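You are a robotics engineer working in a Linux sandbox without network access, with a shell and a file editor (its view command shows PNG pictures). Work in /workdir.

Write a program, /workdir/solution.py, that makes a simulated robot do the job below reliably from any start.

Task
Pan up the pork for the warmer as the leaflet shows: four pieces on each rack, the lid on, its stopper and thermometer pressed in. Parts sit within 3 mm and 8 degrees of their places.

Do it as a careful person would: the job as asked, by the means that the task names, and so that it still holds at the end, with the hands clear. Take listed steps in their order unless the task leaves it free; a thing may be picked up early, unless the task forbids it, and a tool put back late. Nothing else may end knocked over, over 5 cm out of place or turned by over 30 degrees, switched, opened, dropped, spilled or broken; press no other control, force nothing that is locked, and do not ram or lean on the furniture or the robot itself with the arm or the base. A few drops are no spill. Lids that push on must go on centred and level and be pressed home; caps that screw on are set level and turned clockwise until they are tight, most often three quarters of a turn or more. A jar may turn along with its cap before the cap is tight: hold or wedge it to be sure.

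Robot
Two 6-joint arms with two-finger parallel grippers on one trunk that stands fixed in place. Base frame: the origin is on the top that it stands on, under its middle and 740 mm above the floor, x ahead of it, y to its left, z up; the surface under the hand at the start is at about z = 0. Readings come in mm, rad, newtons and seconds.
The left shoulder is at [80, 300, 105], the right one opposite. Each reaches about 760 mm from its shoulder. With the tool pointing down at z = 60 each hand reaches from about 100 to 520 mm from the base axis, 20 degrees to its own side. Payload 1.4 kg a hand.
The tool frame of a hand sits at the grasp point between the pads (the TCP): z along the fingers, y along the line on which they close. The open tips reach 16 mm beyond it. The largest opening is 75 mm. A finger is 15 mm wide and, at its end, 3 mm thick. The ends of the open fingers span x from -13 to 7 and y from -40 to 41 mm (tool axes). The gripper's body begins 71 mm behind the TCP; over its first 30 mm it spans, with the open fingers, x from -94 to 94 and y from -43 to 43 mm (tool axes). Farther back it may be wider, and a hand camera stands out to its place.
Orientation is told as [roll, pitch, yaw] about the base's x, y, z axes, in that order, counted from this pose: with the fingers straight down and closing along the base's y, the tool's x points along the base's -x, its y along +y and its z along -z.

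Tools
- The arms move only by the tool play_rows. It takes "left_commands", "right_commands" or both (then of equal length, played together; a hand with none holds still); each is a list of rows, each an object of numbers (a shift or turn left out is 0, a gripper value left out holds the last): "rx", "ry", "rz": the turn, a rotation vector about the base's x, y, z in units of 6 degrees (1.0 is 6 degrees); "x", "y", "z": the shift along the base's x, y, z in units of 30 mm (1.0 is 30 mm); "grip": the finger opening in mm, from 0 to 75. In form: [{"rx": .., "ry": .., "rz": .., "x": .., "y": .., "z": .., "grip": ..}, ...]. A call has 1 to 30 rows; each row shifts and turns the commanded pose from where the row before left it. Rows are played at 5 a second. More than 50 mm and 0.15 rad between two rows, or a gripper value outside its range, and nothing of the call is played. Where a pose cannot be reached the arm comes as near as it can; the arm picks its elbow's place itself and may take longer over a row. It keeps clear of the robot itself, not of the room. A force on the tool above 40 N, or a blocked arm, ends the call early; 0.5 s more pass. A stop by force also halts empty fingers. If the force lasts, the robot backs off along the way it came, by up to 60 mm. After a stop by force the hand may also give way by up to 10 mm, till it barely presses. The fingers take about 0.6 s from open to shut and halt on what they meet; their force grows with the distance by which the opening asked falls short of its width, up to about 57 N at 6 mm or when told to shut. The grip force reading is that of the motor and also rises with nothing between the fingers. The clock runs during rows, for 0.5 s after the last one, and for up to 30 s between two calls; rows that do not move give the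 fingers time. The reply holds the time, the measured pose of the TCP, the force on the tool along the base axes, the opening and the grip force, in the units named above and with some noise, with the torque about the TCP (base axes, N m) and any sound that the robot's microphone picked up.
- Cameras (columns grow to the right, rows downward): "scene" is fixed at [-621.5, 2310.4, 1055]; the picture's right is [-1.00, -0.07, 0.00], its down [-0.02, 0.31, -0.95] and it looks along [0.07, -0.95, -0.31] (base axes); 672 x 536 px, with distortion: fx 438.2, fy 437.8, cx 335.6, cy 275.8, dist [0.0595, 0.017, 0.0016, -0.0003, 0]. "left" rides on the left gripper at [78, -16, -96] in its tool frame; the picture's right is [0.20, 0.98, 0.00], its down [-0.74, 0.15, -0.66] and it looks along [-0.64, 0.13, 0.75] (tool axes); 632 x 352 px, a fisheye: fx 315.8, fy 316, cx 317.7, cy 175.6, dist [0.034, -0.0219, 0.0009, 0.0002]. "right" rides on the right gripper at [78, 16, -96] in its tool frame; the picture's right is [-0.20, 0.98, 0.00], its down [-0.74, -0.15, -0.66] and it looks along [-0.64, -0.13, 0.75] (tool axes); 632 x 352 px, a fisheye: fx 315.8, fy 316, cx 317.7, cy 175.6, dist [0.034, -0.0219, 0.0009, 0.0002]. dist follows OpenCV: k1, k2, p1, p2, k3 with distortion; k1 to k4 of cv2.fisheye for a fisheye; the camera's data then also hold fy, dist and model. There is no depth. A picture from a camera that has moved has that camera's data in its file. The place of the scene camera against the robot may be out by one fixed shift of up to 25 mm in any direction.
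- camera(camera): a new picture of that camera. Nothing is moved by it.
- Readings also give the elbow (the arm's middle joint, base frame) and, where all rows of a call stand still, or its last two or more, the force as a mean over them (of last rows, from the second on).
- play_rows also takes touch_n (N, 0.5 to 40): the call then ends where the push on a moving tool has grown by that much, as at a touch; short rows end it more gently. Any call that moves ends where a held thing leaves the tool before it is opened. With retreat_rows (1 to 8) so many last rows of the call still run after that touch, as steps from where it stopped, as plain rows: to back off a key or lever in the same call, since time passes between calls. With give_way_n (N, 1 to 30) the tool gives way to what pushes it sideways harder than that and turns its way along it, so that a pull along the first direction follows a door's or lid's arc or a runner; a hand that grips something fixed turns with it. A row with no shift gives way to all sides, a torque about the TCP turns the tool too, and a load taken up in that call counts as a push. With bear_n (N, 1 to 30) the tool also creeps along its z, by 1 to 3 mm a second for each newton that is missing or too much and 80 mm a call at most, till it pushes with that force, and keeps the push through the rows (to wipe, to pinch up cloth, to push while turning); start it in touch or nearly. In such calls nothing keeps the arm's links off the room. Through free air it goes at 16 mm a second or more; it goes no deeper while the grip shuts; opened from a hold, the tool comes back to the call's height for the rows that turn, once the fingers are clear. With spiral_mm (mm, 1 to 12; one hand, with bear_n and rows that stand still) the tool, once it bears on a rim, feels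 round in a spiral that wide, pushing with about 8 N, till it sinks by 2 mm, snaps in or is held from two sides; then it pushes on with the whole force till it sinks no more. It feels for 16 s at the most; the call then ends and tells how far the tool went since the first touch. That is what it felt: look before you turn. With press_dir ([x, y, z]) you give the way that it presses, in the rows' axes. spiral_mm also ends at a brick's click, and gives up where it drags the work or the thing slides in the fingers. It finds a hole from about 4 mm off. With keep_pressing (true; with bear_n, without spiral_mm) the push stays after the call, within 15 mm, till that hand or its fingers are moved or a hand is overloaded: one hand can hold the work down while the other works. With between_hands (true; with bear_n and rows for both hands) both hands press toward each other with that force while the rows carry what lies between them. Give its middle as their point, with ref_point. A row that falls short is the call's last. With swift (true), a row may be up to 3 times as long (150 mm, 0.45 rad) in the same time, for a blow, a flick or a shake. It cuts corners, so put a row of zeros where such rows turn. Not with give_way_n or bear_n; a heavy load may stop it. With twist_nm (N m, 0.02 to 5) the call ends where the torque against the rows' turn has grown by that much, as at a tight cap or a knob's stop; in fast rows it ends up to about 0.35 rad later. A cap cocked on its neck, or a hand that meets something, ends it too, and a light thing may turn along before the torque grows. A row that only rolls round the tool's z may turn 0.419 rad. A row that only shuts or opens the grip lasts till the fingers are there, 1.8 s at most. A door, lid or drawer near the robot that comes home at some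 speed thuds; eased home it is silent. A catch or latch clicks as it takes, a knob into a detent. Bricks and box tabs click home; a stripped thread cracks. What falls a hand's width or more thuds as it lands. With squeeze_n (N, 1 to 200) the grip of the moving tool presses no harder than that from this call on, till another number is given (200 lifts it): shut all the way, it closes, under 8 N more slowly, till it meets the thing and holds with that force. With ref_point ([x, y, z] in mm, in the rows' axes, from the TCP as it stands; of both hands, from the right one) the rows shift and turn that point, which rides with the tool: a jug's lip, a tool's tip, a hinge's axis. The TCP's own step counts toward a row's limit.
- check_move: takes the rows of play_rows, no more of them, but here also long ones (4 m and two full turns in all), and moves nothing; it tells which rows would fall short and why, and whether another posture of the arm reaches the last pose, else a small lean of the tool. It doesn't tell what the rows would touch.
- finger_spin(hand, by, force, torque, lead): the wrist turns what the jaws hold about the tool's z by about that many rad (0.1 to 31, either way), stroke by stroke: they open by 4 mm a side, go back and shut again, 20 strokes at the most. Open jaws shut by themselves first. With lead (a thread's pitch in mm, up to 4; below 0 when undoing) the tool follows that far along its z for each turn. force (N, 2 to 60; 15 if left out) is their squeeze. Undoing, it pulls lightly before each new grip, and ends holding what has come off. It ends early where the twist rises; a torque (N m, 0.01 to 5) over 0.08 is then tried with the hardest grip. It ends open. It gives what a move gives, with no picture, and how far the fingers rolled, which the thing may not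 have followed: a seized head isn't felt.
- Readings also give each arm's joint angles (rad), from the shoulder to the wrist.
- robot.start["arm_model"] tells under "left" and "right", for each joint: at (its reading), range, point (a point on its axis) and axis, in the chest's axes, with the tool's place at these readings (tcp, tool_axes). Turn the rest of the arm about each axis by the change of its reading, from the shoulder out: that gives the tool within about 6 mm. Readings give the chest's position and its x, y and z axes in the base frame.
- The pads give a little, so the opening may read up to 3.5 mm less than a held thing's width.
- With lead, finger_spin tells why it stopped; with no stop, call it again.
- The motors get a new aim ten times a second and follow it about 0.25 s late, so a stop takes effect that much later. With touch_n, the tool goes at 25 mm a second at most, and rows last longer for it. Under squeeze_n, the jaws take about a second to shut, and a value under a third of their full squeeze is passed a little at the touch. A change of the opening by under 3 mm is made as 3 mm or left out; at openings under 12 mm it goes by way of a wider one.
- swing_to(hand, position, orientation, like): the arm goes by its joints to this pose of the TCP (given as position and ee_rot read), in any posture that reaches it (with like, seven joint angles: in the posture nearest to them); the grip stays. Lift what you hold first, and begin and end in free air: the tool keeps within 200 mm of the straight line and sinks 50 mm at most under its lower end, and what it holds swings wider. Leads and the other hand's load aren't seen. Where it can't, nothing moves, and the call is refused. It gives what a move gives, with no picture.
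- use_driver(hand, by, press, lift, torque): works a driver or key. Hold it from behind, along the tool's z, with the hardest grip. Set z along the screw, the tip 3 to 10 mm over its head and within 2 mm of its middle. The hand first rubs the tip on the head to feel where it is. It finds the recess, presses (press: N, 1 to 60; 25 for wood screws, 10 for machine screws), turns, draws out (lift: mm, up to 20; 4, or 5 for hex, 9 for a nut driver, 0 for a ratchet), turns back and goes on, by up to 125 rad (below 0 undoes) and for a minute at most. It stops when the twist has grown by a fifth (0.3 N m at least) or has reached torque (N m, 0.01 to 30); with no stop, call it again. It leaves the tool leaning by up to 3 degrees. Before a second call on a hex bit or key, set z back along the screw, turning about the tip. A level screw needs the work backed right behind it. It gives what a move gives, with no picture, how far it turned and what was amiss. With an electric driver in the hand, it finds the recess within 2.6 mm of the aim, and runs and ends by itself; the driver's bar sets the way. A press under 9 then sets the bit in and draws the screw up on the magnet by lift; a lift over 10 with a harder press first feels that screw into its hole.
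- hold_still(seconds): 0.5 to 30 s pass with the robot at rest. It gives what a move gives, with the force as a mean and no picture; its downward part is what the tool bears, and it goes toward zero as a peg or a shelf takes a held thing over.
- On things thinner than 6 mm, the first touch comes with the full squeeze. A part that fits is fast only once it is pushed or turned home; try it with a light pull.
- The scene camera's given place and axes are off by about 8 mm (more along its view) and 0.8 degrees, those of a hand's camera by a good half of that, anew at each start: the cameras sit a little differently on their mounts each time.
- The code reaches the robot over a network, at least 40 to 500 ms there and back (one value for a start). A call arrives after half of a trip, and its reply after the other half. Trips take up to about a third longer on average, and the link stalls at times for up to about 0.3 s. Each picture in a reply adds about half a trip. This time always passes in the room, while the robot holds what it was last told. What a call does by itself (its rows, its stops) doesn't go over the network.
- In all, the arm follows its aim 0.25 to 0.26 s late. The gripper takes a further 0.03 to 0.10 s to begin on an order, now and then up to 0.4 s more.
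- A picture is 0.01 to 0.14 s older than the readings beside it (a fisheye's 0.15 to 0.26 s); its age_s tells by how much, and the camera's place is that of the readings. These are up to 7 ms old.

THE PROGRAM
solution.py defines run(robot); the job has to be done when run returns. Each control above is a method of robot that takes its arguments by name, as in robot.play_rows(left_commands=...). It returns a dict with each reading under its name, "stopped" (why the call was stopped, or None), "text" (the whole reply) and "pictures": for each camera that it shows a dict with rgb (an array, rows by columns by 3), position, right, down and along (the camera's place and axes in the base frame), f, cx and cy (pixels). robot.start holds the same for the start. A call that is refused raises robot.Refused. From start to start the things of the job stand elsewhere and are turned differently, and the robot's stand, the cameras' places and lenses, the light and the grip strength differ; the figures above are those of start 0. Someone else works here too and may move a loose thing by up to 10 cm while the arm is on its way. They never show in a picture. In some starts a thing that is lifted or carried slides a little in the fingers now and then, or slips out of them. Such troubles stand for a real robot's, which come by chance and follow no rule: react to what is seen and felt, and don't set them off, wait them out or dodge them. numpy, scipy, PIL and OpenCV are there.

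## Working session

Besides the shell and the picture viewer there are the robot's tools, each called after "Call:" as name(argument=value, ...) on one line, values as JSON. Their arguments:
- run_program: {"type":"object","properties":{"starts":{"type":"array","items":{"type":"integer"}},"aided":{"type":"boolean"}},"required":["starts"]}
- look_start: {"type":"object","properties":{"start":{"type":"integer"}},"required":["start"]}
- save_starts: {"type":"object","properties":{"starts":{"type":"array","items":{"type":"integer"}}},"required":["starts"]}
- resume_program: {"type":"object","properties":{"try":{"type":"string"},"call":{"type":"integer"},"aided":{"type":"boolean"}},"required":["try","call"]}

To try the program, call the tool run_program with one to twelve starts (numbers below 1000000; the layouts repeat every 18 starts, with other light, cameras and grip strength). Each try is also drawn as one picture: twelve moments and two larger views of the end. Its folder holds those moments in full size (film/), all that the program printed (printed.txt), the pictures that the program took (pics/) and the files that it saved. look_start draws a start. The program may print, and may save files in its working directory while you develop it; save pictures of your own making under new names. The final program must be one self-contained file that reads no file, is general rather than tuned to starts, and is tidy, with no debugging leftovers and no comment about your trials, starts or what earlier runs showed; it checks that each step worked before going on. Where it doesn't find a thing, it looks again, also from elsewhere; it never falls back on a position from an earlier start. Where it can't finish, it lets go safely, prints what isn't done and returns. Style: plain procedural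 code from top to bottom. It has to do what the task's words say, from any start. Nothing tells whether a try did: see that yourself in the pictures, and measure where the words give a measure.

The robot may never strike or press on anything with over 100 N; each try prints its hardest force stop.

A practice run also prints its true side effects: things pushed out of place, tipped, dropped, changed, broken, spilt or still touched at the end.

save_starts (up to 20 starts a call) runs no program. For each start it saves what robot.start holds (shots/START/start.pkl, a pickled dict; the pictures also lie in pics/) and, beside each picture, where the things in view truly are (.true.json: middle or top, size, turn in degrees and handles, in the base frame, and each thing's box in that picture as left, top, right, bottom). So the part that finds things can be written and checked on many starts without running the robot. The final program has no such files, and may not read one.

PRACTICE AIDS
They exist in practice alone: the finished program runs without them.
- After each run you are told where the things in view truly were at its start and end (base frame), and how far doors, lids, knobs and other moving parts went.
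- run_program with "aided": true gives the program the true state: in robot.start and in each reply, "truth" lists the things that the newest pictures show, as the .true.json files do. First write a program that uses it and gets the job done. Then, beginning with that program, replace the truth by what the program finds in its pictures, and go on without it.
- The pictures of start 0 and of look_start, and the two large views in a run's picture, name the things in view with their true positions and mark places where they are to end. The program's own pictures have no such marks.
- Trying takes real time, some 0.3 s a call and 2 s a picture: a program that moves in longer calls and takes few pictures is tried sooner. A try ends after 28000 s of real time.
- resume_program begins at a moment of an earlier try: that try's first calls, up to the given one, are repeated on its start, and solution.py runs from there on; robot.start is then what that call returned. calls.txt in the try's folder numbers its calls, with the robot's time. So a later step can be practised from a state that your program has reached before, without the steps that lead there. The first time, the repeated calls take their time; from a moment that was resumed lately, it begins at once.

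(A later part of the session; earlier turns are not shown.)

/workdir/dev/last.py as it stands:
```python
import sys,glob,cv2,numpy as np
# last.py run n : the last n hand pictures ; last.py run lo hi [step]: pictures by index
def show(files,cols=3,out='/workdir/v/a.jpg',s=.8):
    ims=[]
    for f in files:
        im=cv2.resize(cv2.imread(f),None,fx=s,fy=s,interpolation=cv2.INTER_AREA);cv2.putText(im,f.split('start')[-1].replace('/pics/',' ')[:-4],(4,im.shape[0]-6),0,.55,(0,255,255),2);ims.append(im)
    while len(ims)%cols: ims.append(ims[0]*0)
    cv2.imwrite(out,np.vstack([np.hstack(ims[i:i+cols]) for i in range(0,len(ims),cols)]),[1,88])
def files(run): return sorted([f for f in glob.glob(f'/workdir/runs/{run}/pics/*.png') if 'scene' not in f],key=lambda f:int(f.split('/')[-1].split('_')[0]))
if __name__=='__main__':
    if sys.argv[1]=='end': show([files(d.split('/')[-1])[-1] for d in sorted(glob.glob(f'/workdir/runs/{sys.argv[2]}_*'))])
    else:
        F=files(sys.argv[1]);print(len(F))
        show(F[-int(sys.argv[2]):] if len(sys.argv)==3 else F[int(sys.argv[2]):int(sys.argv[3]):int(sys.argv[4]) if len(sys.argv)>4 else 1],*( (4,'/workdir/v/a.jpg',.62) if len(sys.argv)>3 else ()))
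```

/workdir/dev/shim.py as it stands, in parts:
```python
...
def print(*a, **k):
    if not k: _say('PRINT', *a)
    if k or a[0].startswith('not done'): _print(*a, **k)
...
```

View /workdir/v/a.jpg

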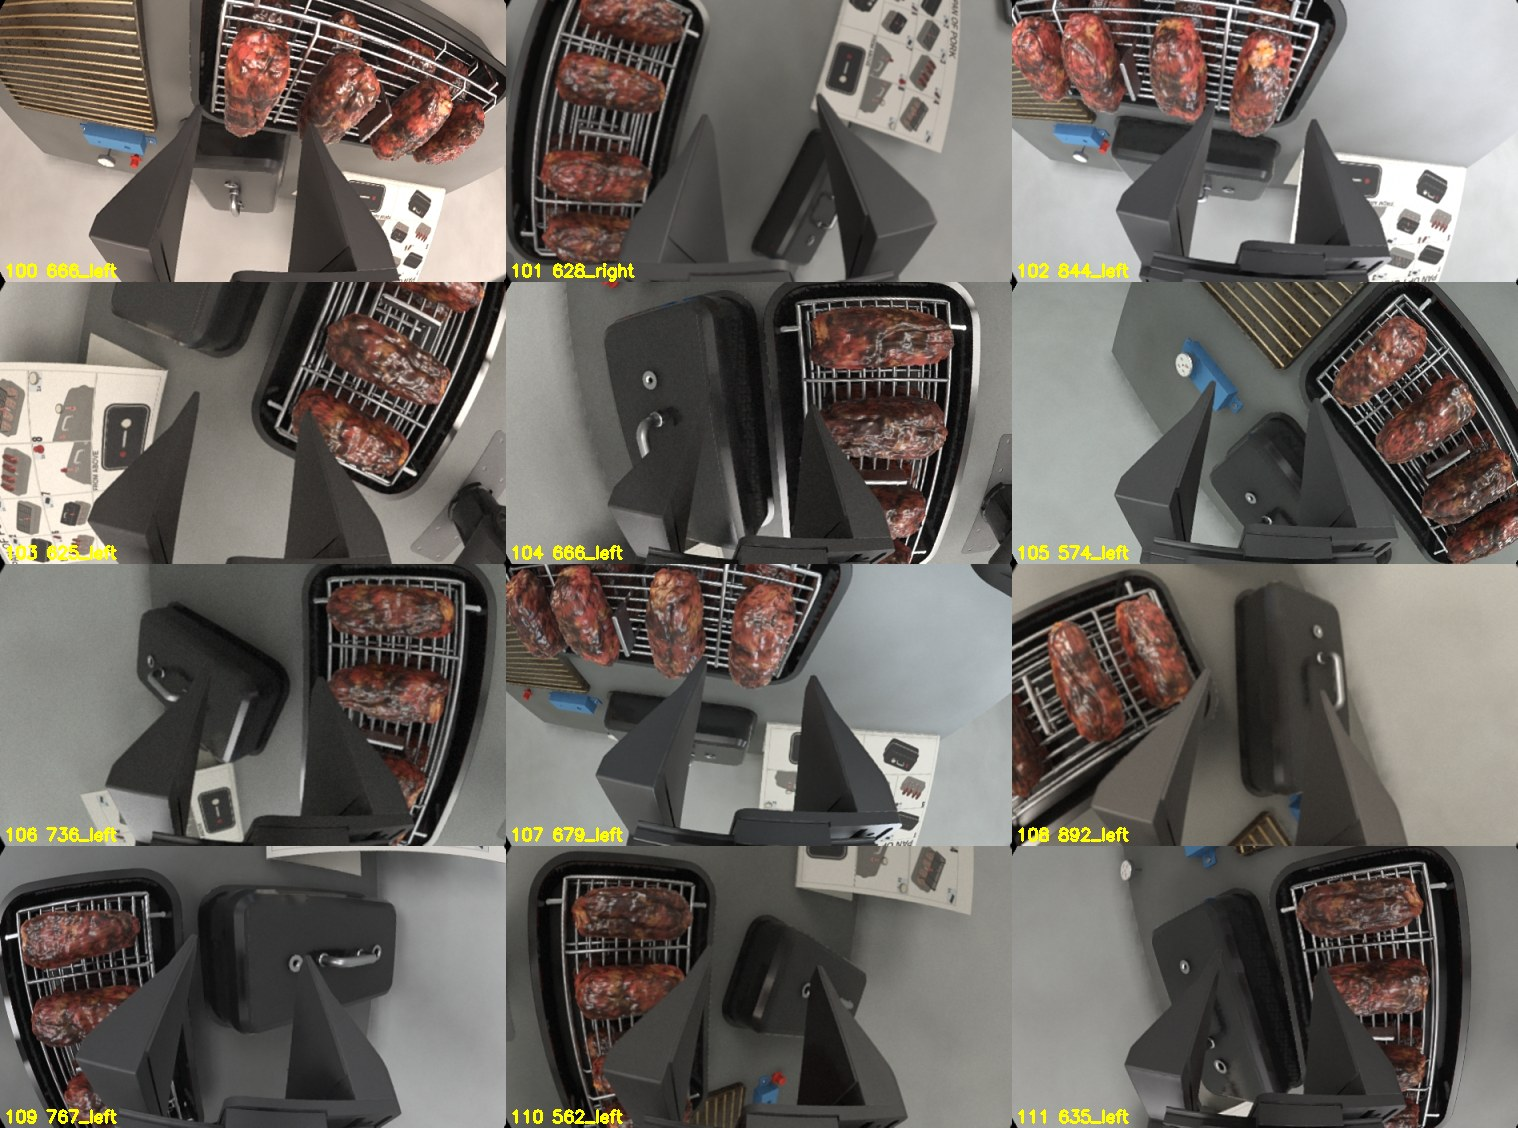

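```bash
cd /workdir; python3 - <<'E'
import sys;sys.path.insert(0,'dev')
import last
F=last.files('026_start108');print(len(F));print(' '.join(f.split('/')[-1][:-4].replace('_left','L').replace('_right','R') for f in F))
E
grep hold_still runs/026_start10[489]/calls.txt; python3 dev/last.py 026_start108 -48 -20
```

```text
251
000L 000R 004R 006R 009R 011R 014R 016R 019R 022R 024R 027R 031L 033L 036L 038L 041L 043L 046L 049L 051L 054L 057L 060L 063L 066L 077L 080L 092L 094L 096L 100L 106L 119L 121L 124L 126L 128L 135L 140L 143L 154L 156L 159L 161L 166L 171L 174L 186L 189L 191L 193L 201L 205L 208L 220L 224R 226R 228R 232R 237R 240R 255R 257R 259R 263L 267L 271L 274L 285L 287L 289L 291L 293L 295L 298L 300L 302L 304L 306L 309L 317L 319L 332L 334L 336L 339L 343L 353L 355L 358R 360R 362R 366R 371R 373R 387R 389R 392R 395L 399L 403L 406L 417L 419L 422R 424R 430R 434R 437R 450R 453R 455R 458L 464L 468L 470L 482L 485R 487R 489R 494R 499R 502R 510R 512R 514R 517L 523L 528L 531L 543L 546R 550R 553R 555R 557R 559R 561R 563R 565R 568R 570R 572R 581R 586R 589R 600R 602R 604R 608L 612L 616L 618L 627L 629L 631L 633L 635L 637L 641L 644L 662L 664L 666L 668L 675L 678L 686L 689L 691L 693L 695L 697L 699L 701L 705L 708L 717L 719L 721L 723L 726L 729L 740L 742L 745L 747L 750L 760L 762L 766L 768L 773L 775L 779L 782L 791L 793L 799L 802L 811L 813L 818L 821L 831L 833L 839L 842L 853L 855L 857L 859L 861L 863L 865L 867L 871L 874L 884L 886L 888L 890L 892L 895L 898L 905L 908L 917L 919L 921L 924R 926R 929L 932L 939L 942L 953L 955L 957L 959L 961L 963L 965L 968L 974L 977L 993L 995L 997L 999L
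runs/026_start104/calls.txt:294 493.0 s hold_still
runs/026_start104/calls.txt:295 494.1 s hold_still
runs/026_start108/calls.txt:682 1140.7 s hold_still
runs/026_start108/calls.txt:700 1223.0 s hold_still
runs/026_start108/calls.txt:701 1224.1 s hold_still
runs/026_start109/calls.txt:733 1151.2 s hold_still
251
```

View /workdir/v/a.jpg

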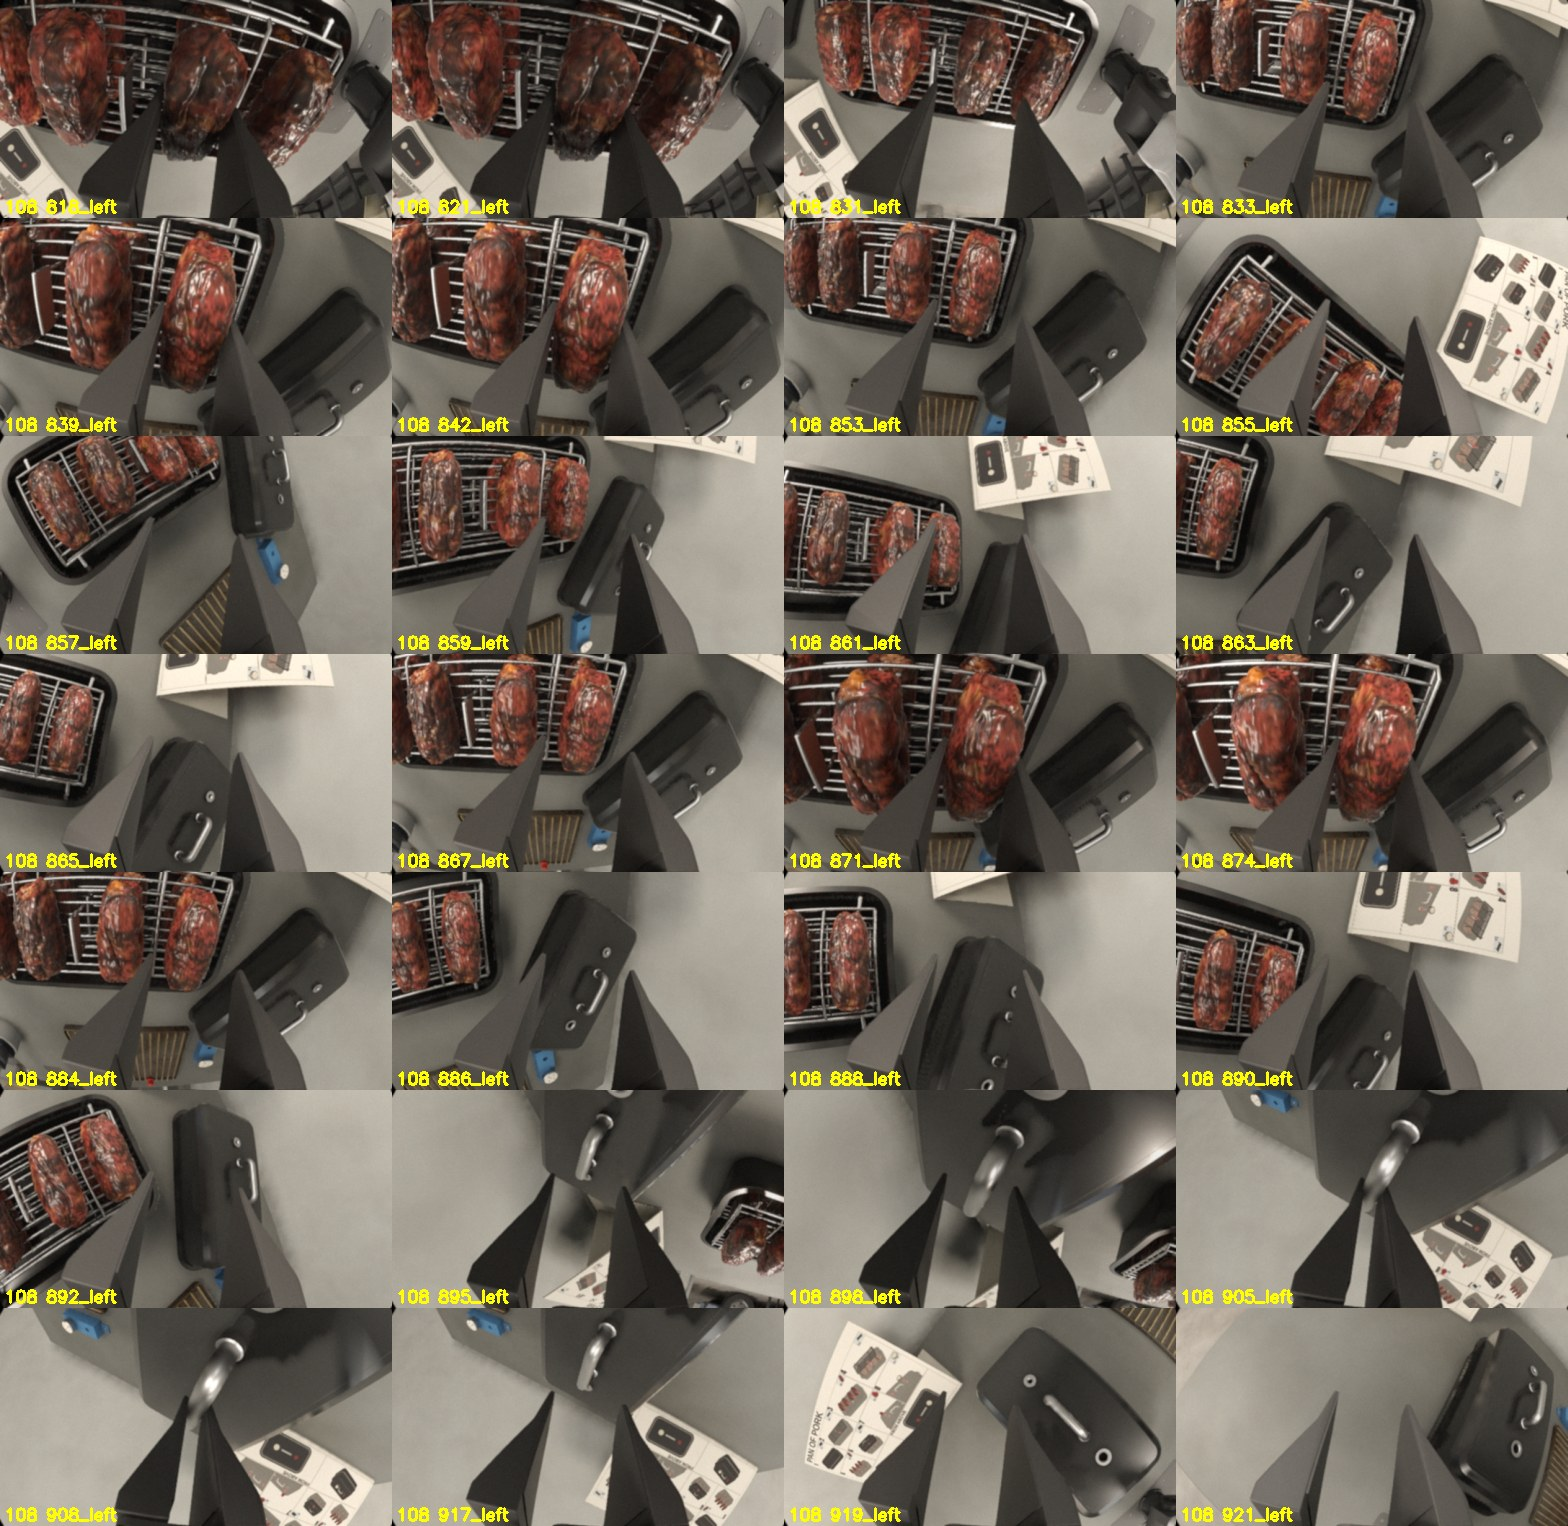

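```bash
cd /workdir; python3 - <<'E'
import sys;sys.path.insert(0,'dev')
import last
F=last.files('026_start108');n=lambda f:int(f.split('/')[-1].split('_')[0])
last.show([f for f in F if 546<=n(f)<=572 or 708<=n(f)<=775][:28],4,s=.62)
E
sed -n 505,525p runs/026_start108/calls.txt | tr '\n' ';'
```

```text
505 857.1 s camera;506 862.5 s play_rows;507 862.7 s camera;508 867.3 s play_rows;509 867.5 s camera;510 869.4 s play_rows;511 869.6 s camera;512 871.5 s play_rows;513 871.6 s camera;514 876.1 s play_rows;515 876.2 s camera;516 878.3 s play_rows;517 880.5 s play_rows;518 880.6 s camera;519 882.8 s play_rows;520 883.0 s camera;521 887.1 s play_rows;522 887.3 s camera;523 889.1 s play_rows;524 891.4 s play_rows;525 892.6 s play_rows;
```

View /workdir/v/a.jpg

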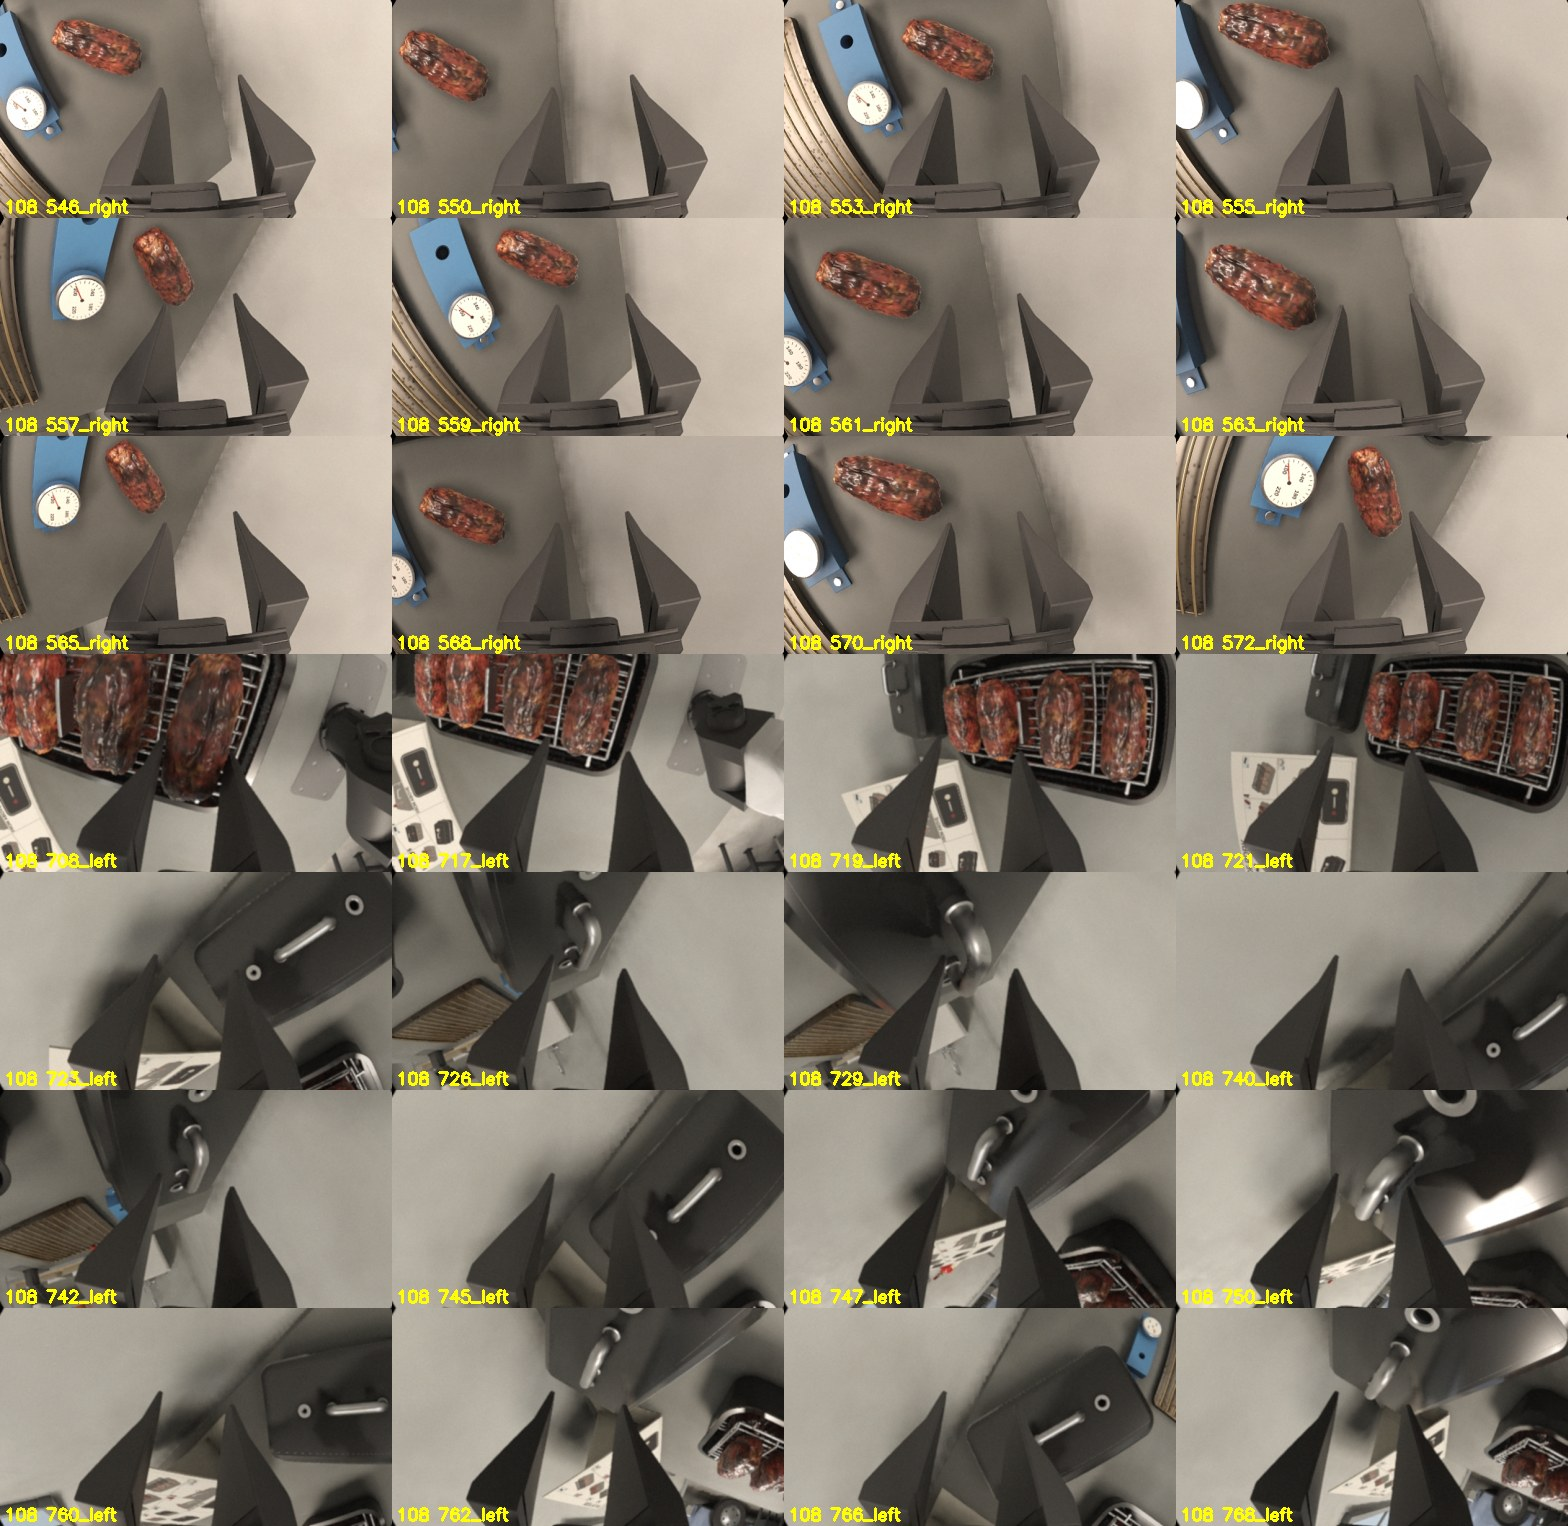

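```bash
cd /workdir; for f in runs/0{18,19,20,21,24,25}_*/dev.txt; do awk -v r=$f '/PLAN/{p=$0} /TEXT.*left the tool|has slipped/{print substr(r,6,12), substr($0,1,70), "<<", substr(p,1,140)}' $f; done; echo; grep -h "PLAN.* lid " runs/02[145]_*/dev.txt | sed 's/.*PLAN//' | cut -c1-120; python3 - <<'E'
import sys;sys.path.insert(0,'dev')
import last
F=last.files('026_start109');n=lambda f:int(f.split('/')[-1].split('_')[0])
G=last.files('026_start108')
last.show([f for f in F if 765<=n(f)<=830][:12]+[f for f in G if 768<=n(f)<=818][:12],4,s=.62)
E
```

```text
021_start55/ [54 126s]   TEXT stopped in row 3 (left hand): the held thing left the << [44 108s] PLAN left low rack 2 [179. 569.  -0.] -> [318. 247.   4.]  cost 0.1 lean 0 tilt -0 true 0 cpu 58
021_start55/ [845 1458s]   TEXT stopped in row 6 (left hand): the held thing left t << [833 1434s] PLAN left thermometer 16 [575. 104.   2.] -> [319. 318. 112.]  cost 1.6 lean 34 tilt 4 true 0 cpu 174
021_start57/ [963 1768s] PRINT setback: the thermometer has slipped << [927 1707s] PLAN left thermometer 16 [199. 146.   2.] -> [341. 181. 113.]  cost 2.7 lean 25 tilt 8 true 56 cpu 273
021_start57/ [964 1769s] PRINT setback: the thermometer has slipped << [927 1707s] PLAN left thermometer 16 [199. 146.   2.] -> [341. 181. 113.]  cost 2.7 lean 25 tilt 8 true 56 cpu 273
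021_start57/ [964 1769s] RECOVER <run_path>.Setback: the thermometer has slipped << [927 1707s] PLAN left thermometer 16 [199. 146.   2.] -> [341. 181. 113.]  cost 2.7 lean 25 tilt 8 true 56 cpu 273
024_start71/ [57 132s]   TEXT stopped in row 7 (left hand): the held thing left the << [44 109s] PLAN left low rack 2 [162. 491.  -0.] -> [216.  82.   4.]  cost 0.1 lean 0 tilt 0 true 0 cpu 57
025_start90/ [391 565s]   TEXT stopped in row 6 (left hand): the held thing left th << [383 552s] PLAN left tall rack 3 [411. 600.   0.] -> [306. 318.   4.]  cost 2.3 lean 20 tilt 0 true 0 cpu 90

 left lid 4 [615. 203.   0.] -> [302. 318.  55.]  cost 1.9 lean 44 tilt 35 true 0 cpu 165
 left lid 4 [598. 302.   0.] -> [319. 243.  55.]  cost 1.9 lean 39 tilt 28 true 0 cpu 141
 left lid 4 [318. 245.  57.] -> [320. 242.  56.]  cost 0.8 lean 27 tilt 27 true 0 cpu 323
 left lid 4 [536. 226.   0.] -> [225. 235.  55.]  cost 1.4 lean 46 tilt 42 true 0 cpu 211
 left lid 4 [555. 250.   1.] -> [341. 255.  55.]  cost 0.8 lean 28 tilt 28 true 0 cpu 235
 left lid 4 [526. 249.   0.] -> [310. 266.  55.]  cost 0.8 lean 28 tilt 28 true 0 cpu 123
 left lid 4 [552. 253.   1.] -> [327. 250.  55.]  cost 0.8 lean 28 tilt 28 true 0 cpu 138
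 left lid 4 [569. 235.   1.] -> [287. 258.  56.]  cost 0.9 lean 31 tilt 28 true 0 cpu 157
 left lid 4 [613. 180.   1.] -> [350. 550.   0.] RELAY cost 4.9 lean 37 tilt -14 true 0 cpu 180
 left lid 4 [348. 550.  -0.] -> [328. 252.  55.]  cost 0.8 lean 28 tilt 28 true 0 cpu 196
 left lid 4 [585. 202.   1.] -> [293. 253.  55.]  cost 3.6 lean 44 tilt 35 true 0 cpu 179
 left lid 4 [619.  28.   0.] -> [494.  15.   0.] RELAY cost 5.1 lean 55 tilt -49 true 0 cpu 179
 right lid 4 [489.  13.  -0.] -> [205.  45.  55.]  cost 0.8 lean 35 tilt 1 true 0 cpu 185
 left lid 4 [488.  12.   0.] -> [205.  45.  55.]  cost 1.0 lean 30 tilt 27 true 0 cpu 191
 right lid 4 [203.  44.  55.] -> [205.  45.  55.]  cost 0.6 lean 28 tilt 1 true 0 cpu 207
 left lid 4 [206.  51.  63.] -> [206.  45.  55.]  cost 0.7 lean 29 tilt 5 true 2 cpu 209
 left lid 4 [551. 112.   0.] -> [234. 178.  56.]  cost 2.4 lean 36 tilt 7 true 0 cpu 273
 right lid 4 [638. -57.   0.] -> [172.  -2.  55.]  cost 1.8 lean 44 tilt -28 true 0 cpu 147
 left lid 4 [571. 242.   1.] -> [274. 262.  55.]  cost 1.0 lean 35 tilt -35 true 0 cpu 140
 left lid 4 [491. 132.   1.] -> [266. 172.  55.]  cost 0.7 lean 25 tilt 21 true 0 cpu 112
 left lid 4 [482. 181.   0.] -> [276. 195.  55.]  cost 0.9 lean 31 tilt 28 true 0 cpu 115
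 left lid 4 [569. 231.   0.] -> [325. 238.  55.]  cost 0.8 lean 28 tilt 28 true 0 cpu 114
 left lid 4 [590. 250.   0.] -> [282. 256.  55.]  cost 1.3 lean 40 tilt 35 true 0 cpu 135
 left lid 4 [569.  38.   0.] -> [217.  82.  55.]  cost 1.0 lean 34 tilt 28 true 0 cpu 120
 left lid 4 [616. 201.   0.] -> [303. 316.  55.]  cost 1.9 lean 44 tilt 35 true 0 cpu 118
 left lid 4 [568. 234.   1.] -> [287. 258.  55.]  cost 0.9 lean 31 tilt 28 true 0 cpu 132
 left lid 4 [613. 178.   0.] -> [193. 569.   0.] RELAY cost 4.9 lean 37 tilt -14 true 0 cpu 192
 left lid 4 [191. 571.   0.] -> [329. 252.  55.]  cost 0.8 lean 28 tilt -28 true 0 cpu 233
 left lid 4 [618.  29.   0.] -> [204.  44.  55.]  cost 2.5 lean 49 tilt -7 true 0 cpu 166
 left lid 4 [547. 109.   1.] -> [230. 175.  55.]  cost 2.4 lean 36 tilt 7 true 0 cpu 153
 left lid 4 [534. 228.   1.] -> [223. 234.  55.]  cost 1.4 lean 46 tilt 42 true 0 cpu 218
 left lid 4 [553. 247.   0.] -> [339. 253.  55.]  cost 0.8 lean 28 tilt 28 true 0 cpu 128
 left lid 4 [529. 246.   0.] -> [313. 264.  55.]  cost 0.8 lean 28 tilt 28 true 0 cpu 129
 left lid 4 [550. 248.   0.] -> [326. 246.  56.]  cost 0.8 lean 28 tilt 28 true 0 cpu 118
 left lid 4 [582. 203.   1.] -> [290. 254.  55.]  cost 3.7 lean 44 tilt 35 true 0 cpu 146
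 right lid 4 [640. -56.   0.] -> [178.  -3.  55.]  cost 1.8 lean 44 tilt -28 true 0 cpu 121
 left lid 4 [589. 247.   0.] -> [282. 254.  55.]  cost 1.3 lean 40 tilt 35 true 0 cpu 126
 left lid 4 [570.  34.   0.] -> [216.  79.  55.]  cost 1.0 lean 34 tilt 28 true 0 cpu 150
 left lid 4 [619. 202.   0.] -> [306. 318.  55.]  cost 1.9 lean 44 tilt 35 true 0 cpu 135
 left lid 4 [596. 305.   0.] -> [317. 247.  55.]  cost 1.9 lean 39 tilt 28 true 0 cpu 127
 left lid 4 [614. 182.   0.] -> [268. 609.   0.] RELAY cost 4.9 lean 37 tilt -14 true 0 cpu 167
 left lid 4 [267. 611.  -0.] -> [329. 254.  55.]  cost 0.8 lean 28 tilt -28 true 0 cpu 206
 left lid 4 [619.  25.   0.] -> [489.  78.   0.] RELAY cost 4.9 lean 53 tilt -42 true 0 cpu 121
 left lid 4 [490.  78.   0.] -> [204.  44.  55.]  cost 0.7 lean 25 tilt 14 true 0 cpu 126
```

View /workdir/v/a.jpg

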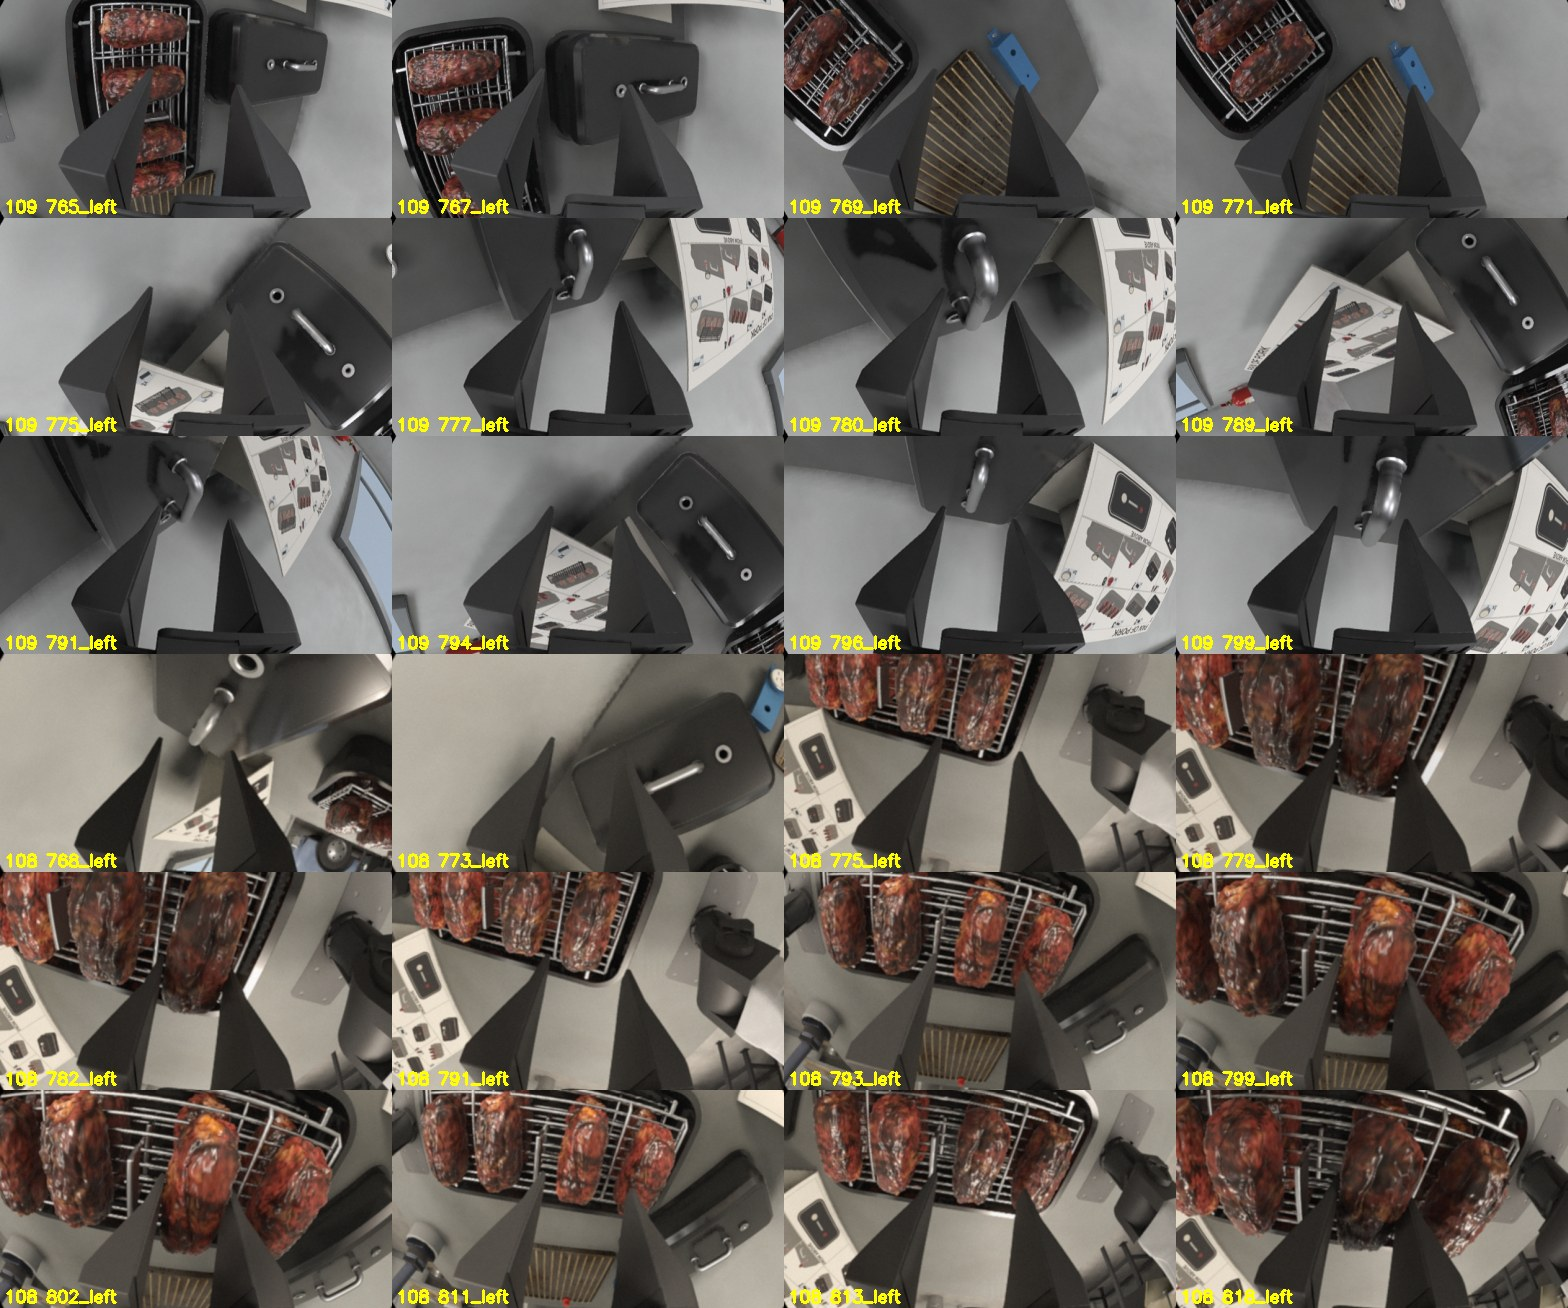

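```bash
cd /workdir; cat dev/rp.py; cat src/j_plan.py
```

```text
# rp.py run [calls...] : re-plan at each PLAN line (or only at those calls)
from snap import *
import sys,re,time
np.set_printoptions(precision=1,suppress=True,linewidth=220)
def replan(run,only=None,pat=''):
    S=snaps(run)
    for l in open(f'/workdir/runs/{run}/dev.txt'):
        m=re.match(r'\[(\d+) .*PLAN (\w+) (.*?) (\d+) \[',l)
        if not m or (only and int(m[1]) not in only) or not re.search(pat,l): continue
        n=min([k for k in S if k>int(m[1])],default=None)
        if n is None: continue
        w=loads(S[n][1]['world']);w.pan=w.things[0];t=w.things[int(m[4])]
        for u in w.things: vars(u).setdefault('misses',0)
        places=open_steps(w)[0];empty=[p for p in places if p not in [u.place for u in w.things]]
        t0=time.time();plan=next((p for p in ways_forward(w,[t],[t.place] if t.place else empty) if np.isfinite(p.cost)),None)
        print(run,l.strip()[:130],'\n     NEW',end=' ')
        if plan is None: print('NONE');continue
        T=plan.thing.pose@plan.grasp
        print(plan.arm.hand,pose_of(plan.place)[:3,3],'' if plan.place.parent else 'RELAY','cost %.1f lean %.0f tilt %.0f heel %.0f  %.0fs'%(plan.cost,np.arccos(-T[2,2])/DEG,np.arcsin(T[2,1])/DEG,T[2,0],time.time()-t0),flush=True)
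if __name__=='__main__':
    for a in sys.argv[1:]:
        run,*calls=a.split(',');replan(run,[int(c) for c in calls if c.isdigit()],''.join(c for c in calls if not c.isdigit()))
# ------------------------------------------------------------------ grasps and plans

BACKED_OFF = shift(15, 0, -65)
FIRST_LIFT, MOST_SAG = 45.0, 41.0
NO_PLAN = Record(cost=np.inf)
PARKED_ARM = np.array([slab(125, 125, 125, 0, 350)])


def grasp_family(points, tip_depth, jaws, pitches, tilts=(0, 1, 1), yaws=(0,), leeway=0, frame=shift()):
    """Grasps round each (x, z, cost) point in a frame of a thing, which the finger tips pass by tip_depth.

    jaws are the openings before and in the grip.  The hand pitches about the line on which it closes and
    tilts across it; both are given in degrees as the largest angle, the step, and the angle that counts as
    one unit of cost.  Gaps may be leeway mm tighter than usual.
    """
    poses, costs = [], []
    pitch_range, tilt_range = (np.arange(-most, most + 1, step) for most, step, _ in (pitches, tilts))
    for (x, z, cost), yaw, pitch, tilt in product(points, yaws, pitch_range, tilt_range):
        beyond = np.clip((tip_depth - 6 * abs(np.sin(pitch * DEG))) / np.cos(pitch * DEG), 3.5, 14)
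        attitude = turn(2, yaw * DEG) @ turn(0, tilt * DEG) @ turn(1, pitch * DEG) @ FINGERS_DOWN
        poses.append(frame @ shift(x, 0, z) @ attitude @ shift(z=beyond - 16))
        costs.append(cost + (pitch / pitches[2]) ** 2 + abs(tilt) / tilts[2])
    return Record(poses=np.array(poses), costs=np.array(costs), opening=jaws[0], width=jaws[1], leeway=leeway)


def tab_grasps(deck):
    return (grasp_family([(0, deck + 22, 0)], 12, (36, 4), (48, 4, 40), yaws=[90]),
            grasp_family([(0, deck + 24, 10)], 10, (24, 4), (56, 2, 40), (6, 6, 3), yaws=[90], leeway=3))


def set_handling(kind, *families, alike=2, squeeze=200, sway=12 * DEG, engages=8, press=0, accuracy=1.4,
                 relay_cost=2.5, laid=None):
    """How a kind is held, the usual grasps first; it is alike in so many headings and may sway so far on the way.

    It meets its place from the height engages, is pressed in with press newtons and has to sit within accuracy.
    Putting it down on the way costs relay_cost; it is then let go at one of the tilts laid.
    """
    vars(kind).update(families=families, turns=turn(2, np.arange(alike) * 2 * np.pi / alike), squeeze=squeeze,
                      sway=sway, engages=engages, press=press, accuracy=accuracy, relay_cost=relay_cost,
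                      laid=[tipped(kind.bodies, degrees) for degrees in laid] if laid else [shift()])


set_handling(PORK, grasp_family([(0, 20, 0)], 10.5, (56, 42), (50, 10, 40), (10, 10, 8)),
             grasp_family([(0, 20, 4), (0, 26, 4.5), (0, 30, 6), (-15, 26, 6), (15, 26, 6)], 10.5, (50, 42),
                          (50, 10, 40), (30, 10, 12)),
             grasp_family([(0, 22, 12), (0, 26, 12)], 7, (49, 42), (40, 20, 40), (45, 15, 30), leeway=3),
             squeeze=25, sway=np.pi)
TIPPING = grasp_family([(0, PORK_AXIS, 0)], 7, (55, 42), (40, 10, 30), (24, 48, 60), leeway=1.5)
TIPPING_ANGLE = 48 * DEG
set_handling(LOW_RACK, *tab_grasps(LOW_DECK))
set_handling(TALL_RACK, *tab_grasps(TALL_DECK))
set_handling(LID, grasp_family([(0, HANDLE_Z, 0)], 14, (44, 12), (49, 7, 50), (49, 7, 60), yaws=[0, 180]),
             grasp_family([(0, HANDLE_Z, 10)], 12, (32, 12), (52, 8, 50), (52, 8, 60), yaws=[0, 180], leeway=2),
             alike=1, engages=14, accuracy=3.2)
set_handling(STOPPER, grasp_family([(0, 22, 0)], 7, (31, 16), (56, 4, 30)),
             grasp_family([(0, 22, 4)], 6, (26, 16), (60, 4, 30), leeway=3),
             grasp_family([(0, 22, 8)], 6, (31, 16), (120, 8, 60), leeway=2),
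             alike=36, sway=np.pi, engages=12, press=22, relay_cost=4, laid=(0, 62))
set_handling(THERMOMETER, grasp_family([(0, 32, 0), (0, 35, 1)], 5, (58, 42), (56, 4, 40)),
             grasp_family([(0, 32, 4)], 8, (58, 42), (56, 4, 40), (16, 8, 8)),
             grasp_family([(0, 14, 6)], 5, (36, 12), (0, 1, 1), (30, 15, 5), yaws=[0, 180],
                          frame=shift(z=33) @ turn(0, np.pi / 2)),
             grasp_family([(0, 33, 10)], 6, (51, 42), (60, 4, 40), (8, 8, 8), leeway=3),
             grasp_family([(0, 30, 14)], 5, (54, 42), (144, 3, 90), leeway=2),
             alike=36, sway=np.pi, engages=25, press=18, relay_cost=8, laid=(56, 81))


def pose_of(place):
    return place.parent.pose @ place.offset if place.parent else place.offset


def stroke_costs(arm, strokes, around, opening, wanted, leeway):
    """What tight joints and tight gaps make strokes of four tool poses cost; infinite where they can't be made."""
    costs = np.full(wanted.shape, np.inf)
    joints = joints_for(arm, strokes[wanted])
    room, gap = joint_room(joints).min(1), np.zeros(len(joints))
    reached = room > 0.05 - leeway / 100
    gap[reached] = clearance(arm, joints[reached].reshape(-1, 6), around, opening).reshape(-1, 4).min(1)
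    tightness = (4 * np.maximum(0.25 - room, 0) + 10 * np.maximum(0.65 - joints[..., 2].min(1), 0)
                 + 0.15 * np.maximum(7 - gap, 0) + np.maximum(-gap, 0))
    costs[wanted] = np.where(reached & (gap > 0.5 - leeway), tightness, np.inf)
    return costs


def stroke(pose, step):
    return np.array([nudge(pose, share * step) for share in np.linspace(0, 1, 4)])


def force_costs(arm, tools, push, opening):
    """The cost of a push, or of a pull if negative: it grows as the wrist yields, and is high if the robot refuses."""
    joints = joints_for(arm, tools)
    aims = braced(arm, joints, push + weight(arm))
    here, there = (links(arm.hand, angles)[..., 6, :3, 3] for angles in (joints, aims))
    possible = can_be_commanded(arm, aims, opening) & (there[..., 2] - here[..., 2] < MOST_SAG)
    return 3 * length(aims - joints) + 5 * ~possible


def ways_up(arm, kind, pose, around, rise):
    """The strokes by which a thing may leave a pose, each with its cost and the cheapest first.

    With a rise it must go straight up by so much, and may tip a little where the wrist can't keep it level.
    Without, it may go aslant, toward the arm or out from under something.
    """
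    inward, across = unit(np.array([(mount(arm.hand) - pose)[:3, 3], pose[:3, 1]]) * [1, 1, 0])
    if rise:
        return [(tip / 4, stroke(pose, np.r_[rise * (1 + tip / 60) * UP, tip * DEG * np.cross(UP, inward)]))
                for tip in (0, 7, 12)]
    ways, points = [], hull(kind)
    for slant in (np.zeros(3), 0.4 * inward, 0.9 * inward, 0.5 * across, -0.5 * across):
        poses = stroke(pose, np.r_[FIRST_LIFT * (UP + slant), 0, 0, 0])
        gap = distance_to(around, carry(poses[1:], points), 4).min()
        if gap > 3 or not slant.any():
            ways.append((length(slant) + np.clip(1 - gap, 0, 2), poses))
    return sorted(ways, key=lambda way: way[0])


def access(world, arm, thing, pose, family, place=None, useful=True):
    """Per useful grasp, the best way to take a thing that has this pose, or to set it down there if that is a place."""
    kind, around = thing.kind, obstacles(world, thing) + [(mount(other_arm(world, arm).hand), PARKED_ARM)]
    turns, grasps, leeway = kind.turns, family.poses, family.leeway
    tools = pose @ turns[:, None] @ grasps
    balls = hand_balls(arm, family.opening)
    gaps = distance_to([(shift(), kind.slabs)], carry(grasps, balls[:, 1:4]), 20) - balls[:, 4]
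    fits = useful & (gaps > -3 * leeway).all(1)
    backing = tools[:, :, None] @ stroke(shift(), difference(BACKED_OFF, shift()))
    costs = stroke_costs(arm, backing, around, family.opening, np.tile(fits, (len(turns), 1)), leeway)
    reached, push = np.isfinite(costs), kind.press if place and place.parent and kind.press else -9.81 * kind.mass
    costs[reached] += 2 * like_failures(arm, tools[reached]) + force_costs(arm, tools[reached], push, family.width)
    lifts, lift_costs = np.zeros(costs.shape + (4, 4)), np.full(costs.shape, np.inf)
    for cost, poses in ways_up(arm, kind, pose, around, place and place.rise):
        wanted, lift = np.isfinite(costs) & np.isinf(lift_costs), poses @ inverse(pose)
        lifts[wanted] = lift[-1]
        lifted = lift @ tools[:, :, None]
        lift_costs[wanted] = cost + stroke_costs(arm, lifted, around, family.width, wanted, leeway)[wanted]
    best = (costs + lift_costs).argmin(0), np.arange(len(grasps))
    return Record(family=family, costs=(costs + lift_costs)[best], turns=turns[best[0]], lifts=lifts[best],
                  joints=np.nan_to_num(solve_joints(arm.hand, tools[best])))


def transfer(arm, thing, place, taking, giving):
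    family = taking.family
    costs = family.costs + taking.costs + giving.costs + np.sum((giving.joints - taking.joints)[:, 3:] ** 2, 1) / 12
    best = costs.argmin()
    return Record(arm=arm, thing=thing, place=place, cost=costs[best], lift=taking.lifts[best], family=family,
                  grasp=taking.turns[best] @ family.poses[best], roll=0.0)


def possible_grasps(ways):
    return np.isfinite([way.costs for way in ways]).any(0)


def is_possible(way):
    return np.isfinite(way.costs).any()


def loose(world, kind):
    return [thing for thing in world.things if thing.kind is kind and not thing.place and thing.pose is not None]


def cheapest(plans):
    return min(plans, key=lambda plan: plan.cost, default=NO_PLAN)


def free_spots(world, thing):
    """Places on the grate or the table where a thing would lie free, and could roll, those between the arms first."""
    kind, around, points = thing.kind, obstacles(world, thing), hull(thing.kind)
    grates = [inverse(grate.pose) for grate in loose(world, GRATE) if kind is PORK]
    draws = world.random.uniform((90, -300, 0), (560, 620, 2 * np.pi), (3000, 3))
    draws = draws[np.argsort(np.hypot(draws[:, 0] - 280, draws[:, 1]) * world.random.uniform(1, 3, len(draws)))]
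    for room, (x, y, yaw) in product((45, 30, 15) if suspected_roll(thing) or len(kind.rests) > 1 else (15,), draws):
        pose = shift(x, y) @ turn(2, yaw) @ world.random.choice(kind.laid)
        footprint = carry(pose, points)
        on_grate = any(np.all(np.abs(carry(grate, footprint)[:, :2]) + room < (161, 143)) for grate in grates)
        on_table = np.all((footprint[:, :2] > world.table[0]) & (footprint[:, :2] < world.table[1]))
        others = [solid for solid in around if solid is not TABLE and not (on_grate and solid[1] is GRATE.slabs)]
        pose[2, 3] += GRATE_TOP * on_grate
        if on_table and distance_to(others, carry(pose, points), room).min() > room:
            yield Record(kind=kind, parent=None, offset=pose, rise=30)


def relays(world, thing, places, family, roll=0.0):
    """Plans that undo a thing's roll and bring it to a free spot from which an arm can take it on to a place."""
    arms, plans = list(world.arms.values()), []
    taking = {arm: access(world, arm, thing, thing.pose @ rolled(roll), family) for arm in arms}
    if not any(map(is_possible, taking.values())):
        return []
    for later in thing.kind.families:
        giving = {arm: [access(world, arm, thing, pose_of(place), later, place) for place in places] for arm in arms}
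        if any(possible_grasps(ways).any() for ways in giving.values()):
            break
    for spot in islice(free_spots(world, thing), 60):
        there = {arm: access(world, arm, thing, spot.offset, later, None, possible_grasps(giving[arm])) for arm in arms}
        onward = cheapest(transfer(arm, thing, place, there[arm], way)
                          for arm in arms for place, way in zip(places, giving[arm]))
        if np.isfinite(onward.cost):
            there = {arm: access(world, arm, thing, spot.offset, family, spot, possible_grasps([taking[arm]]))
                     for arm in arms}
            plan = cheapest(transfer(arm, thing, spot, taking[arm], there[arm]) for arm in arms)
            plan.cost = thing.kind.relay_cost + plan.cost / 3 + onward.cost + 0.5 * (spot.offset[2, 3] < GRATE_TOP)
            plan.grasp, plan.roll = rolled(roll) @ plan.grasp, roll
            plans += [plan] * int(np.isfinite(plan.cost))
        if len(plans) == 10:
            break
    return plans


def choose_transfer(world, things, places):
    """The best way to get one of these things to one of these places, or to a spot on the way there."""
    kind, plans = things[0].kind, []
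    for family in kind.families:
        if cheapest(plans).cost < family.costs.min() + 2.5:
            break
        effort = dict.fromkeys(things, np.inf)
        for arm in world.arms.values():
            taking = {thing: access(world, arm, thing, thing.pose, family) for thing in things}
            effort = {thing: min(effort[thing], (family.costs + taking[thing].costs).min()) for thing in things}
            for place in places:
                giving = access(world, arm, things[0], pose_of(place), family, place, possible_grasps(taking.values()))
                plans += [transfer(arm, thing, place, taking[thing], giving) for thing in things]
        if cheapest(plans).cost > family.costs.min() + kind.relay_cost + 1:
            plans += relays(world, min(things, key=effort.get), places, family)
    return cheapest(plans)


def clearing(world, thing):
    """Plans that take the loose part which lies closest to a thing out of the way."""
    points = carry(thing.pose, hull(thing.kind))
    gaps = {(other, place): distance_to(solids([other]), points, 80).min() for step in world.steps for place in step[:1]
            for other in loose(world, place.kind) if other is not thing and place.parent.pose is not None}
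    return [plan for other, place in sorted(gaps, key=gaps.get)[:1] if gaps[other, place] < 80
            for plan in relays(world, other, [place], other.kind.families[0])]


def ways_forward(world, things, places):
    """Plans toward getting one of these things to one of these places: for upright ones first, then for rolled ones."""
    upright = [thing for thing in things if not suspected_roll(thing)]
    checked = [thing for thing in upright if thing.checked]
    for choice in filter(None, (checked, [thing for thing in upright if thing not in checked])):
        yield choose_transfer(world, choice, places)
    doubtful = [thing for thing in things if suspected_roll(thing)]
    for thing in doubtful:
        yield cheapest(relays(world, thing, places, TIPPING, suspected_roll(thing) * TIPPING_ANGLE))
    for family, thing in product(PORK.families, doubtful):
        yield cheapest(relays(world, thing, places, family))


def choose_lid_heading(world, seat):
    """The lid fits either way round: take the way in which it and then its fittings are easiest to put on."""
    places, costs = [seat] + [step[0] for step in world.steps if step[0].parent.kind is LID], []
    for offset in (seat.offset, seat.offset @ turn(2, np.pi)):
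        memory, seat.offset, total = remember(world), offset, 0.0
        for place in places:
            for thing in loose(world, place.kind):
                total += min(choose_transfer(world, [thing], [place]).cost, 100)
                thing.pose = pose_of(place)
        recall(world, memory)
        costs.append(total)
    if costs[0] < costs[1]:
        seat.offset = seat.offset @ turn(2, np.pi)
```

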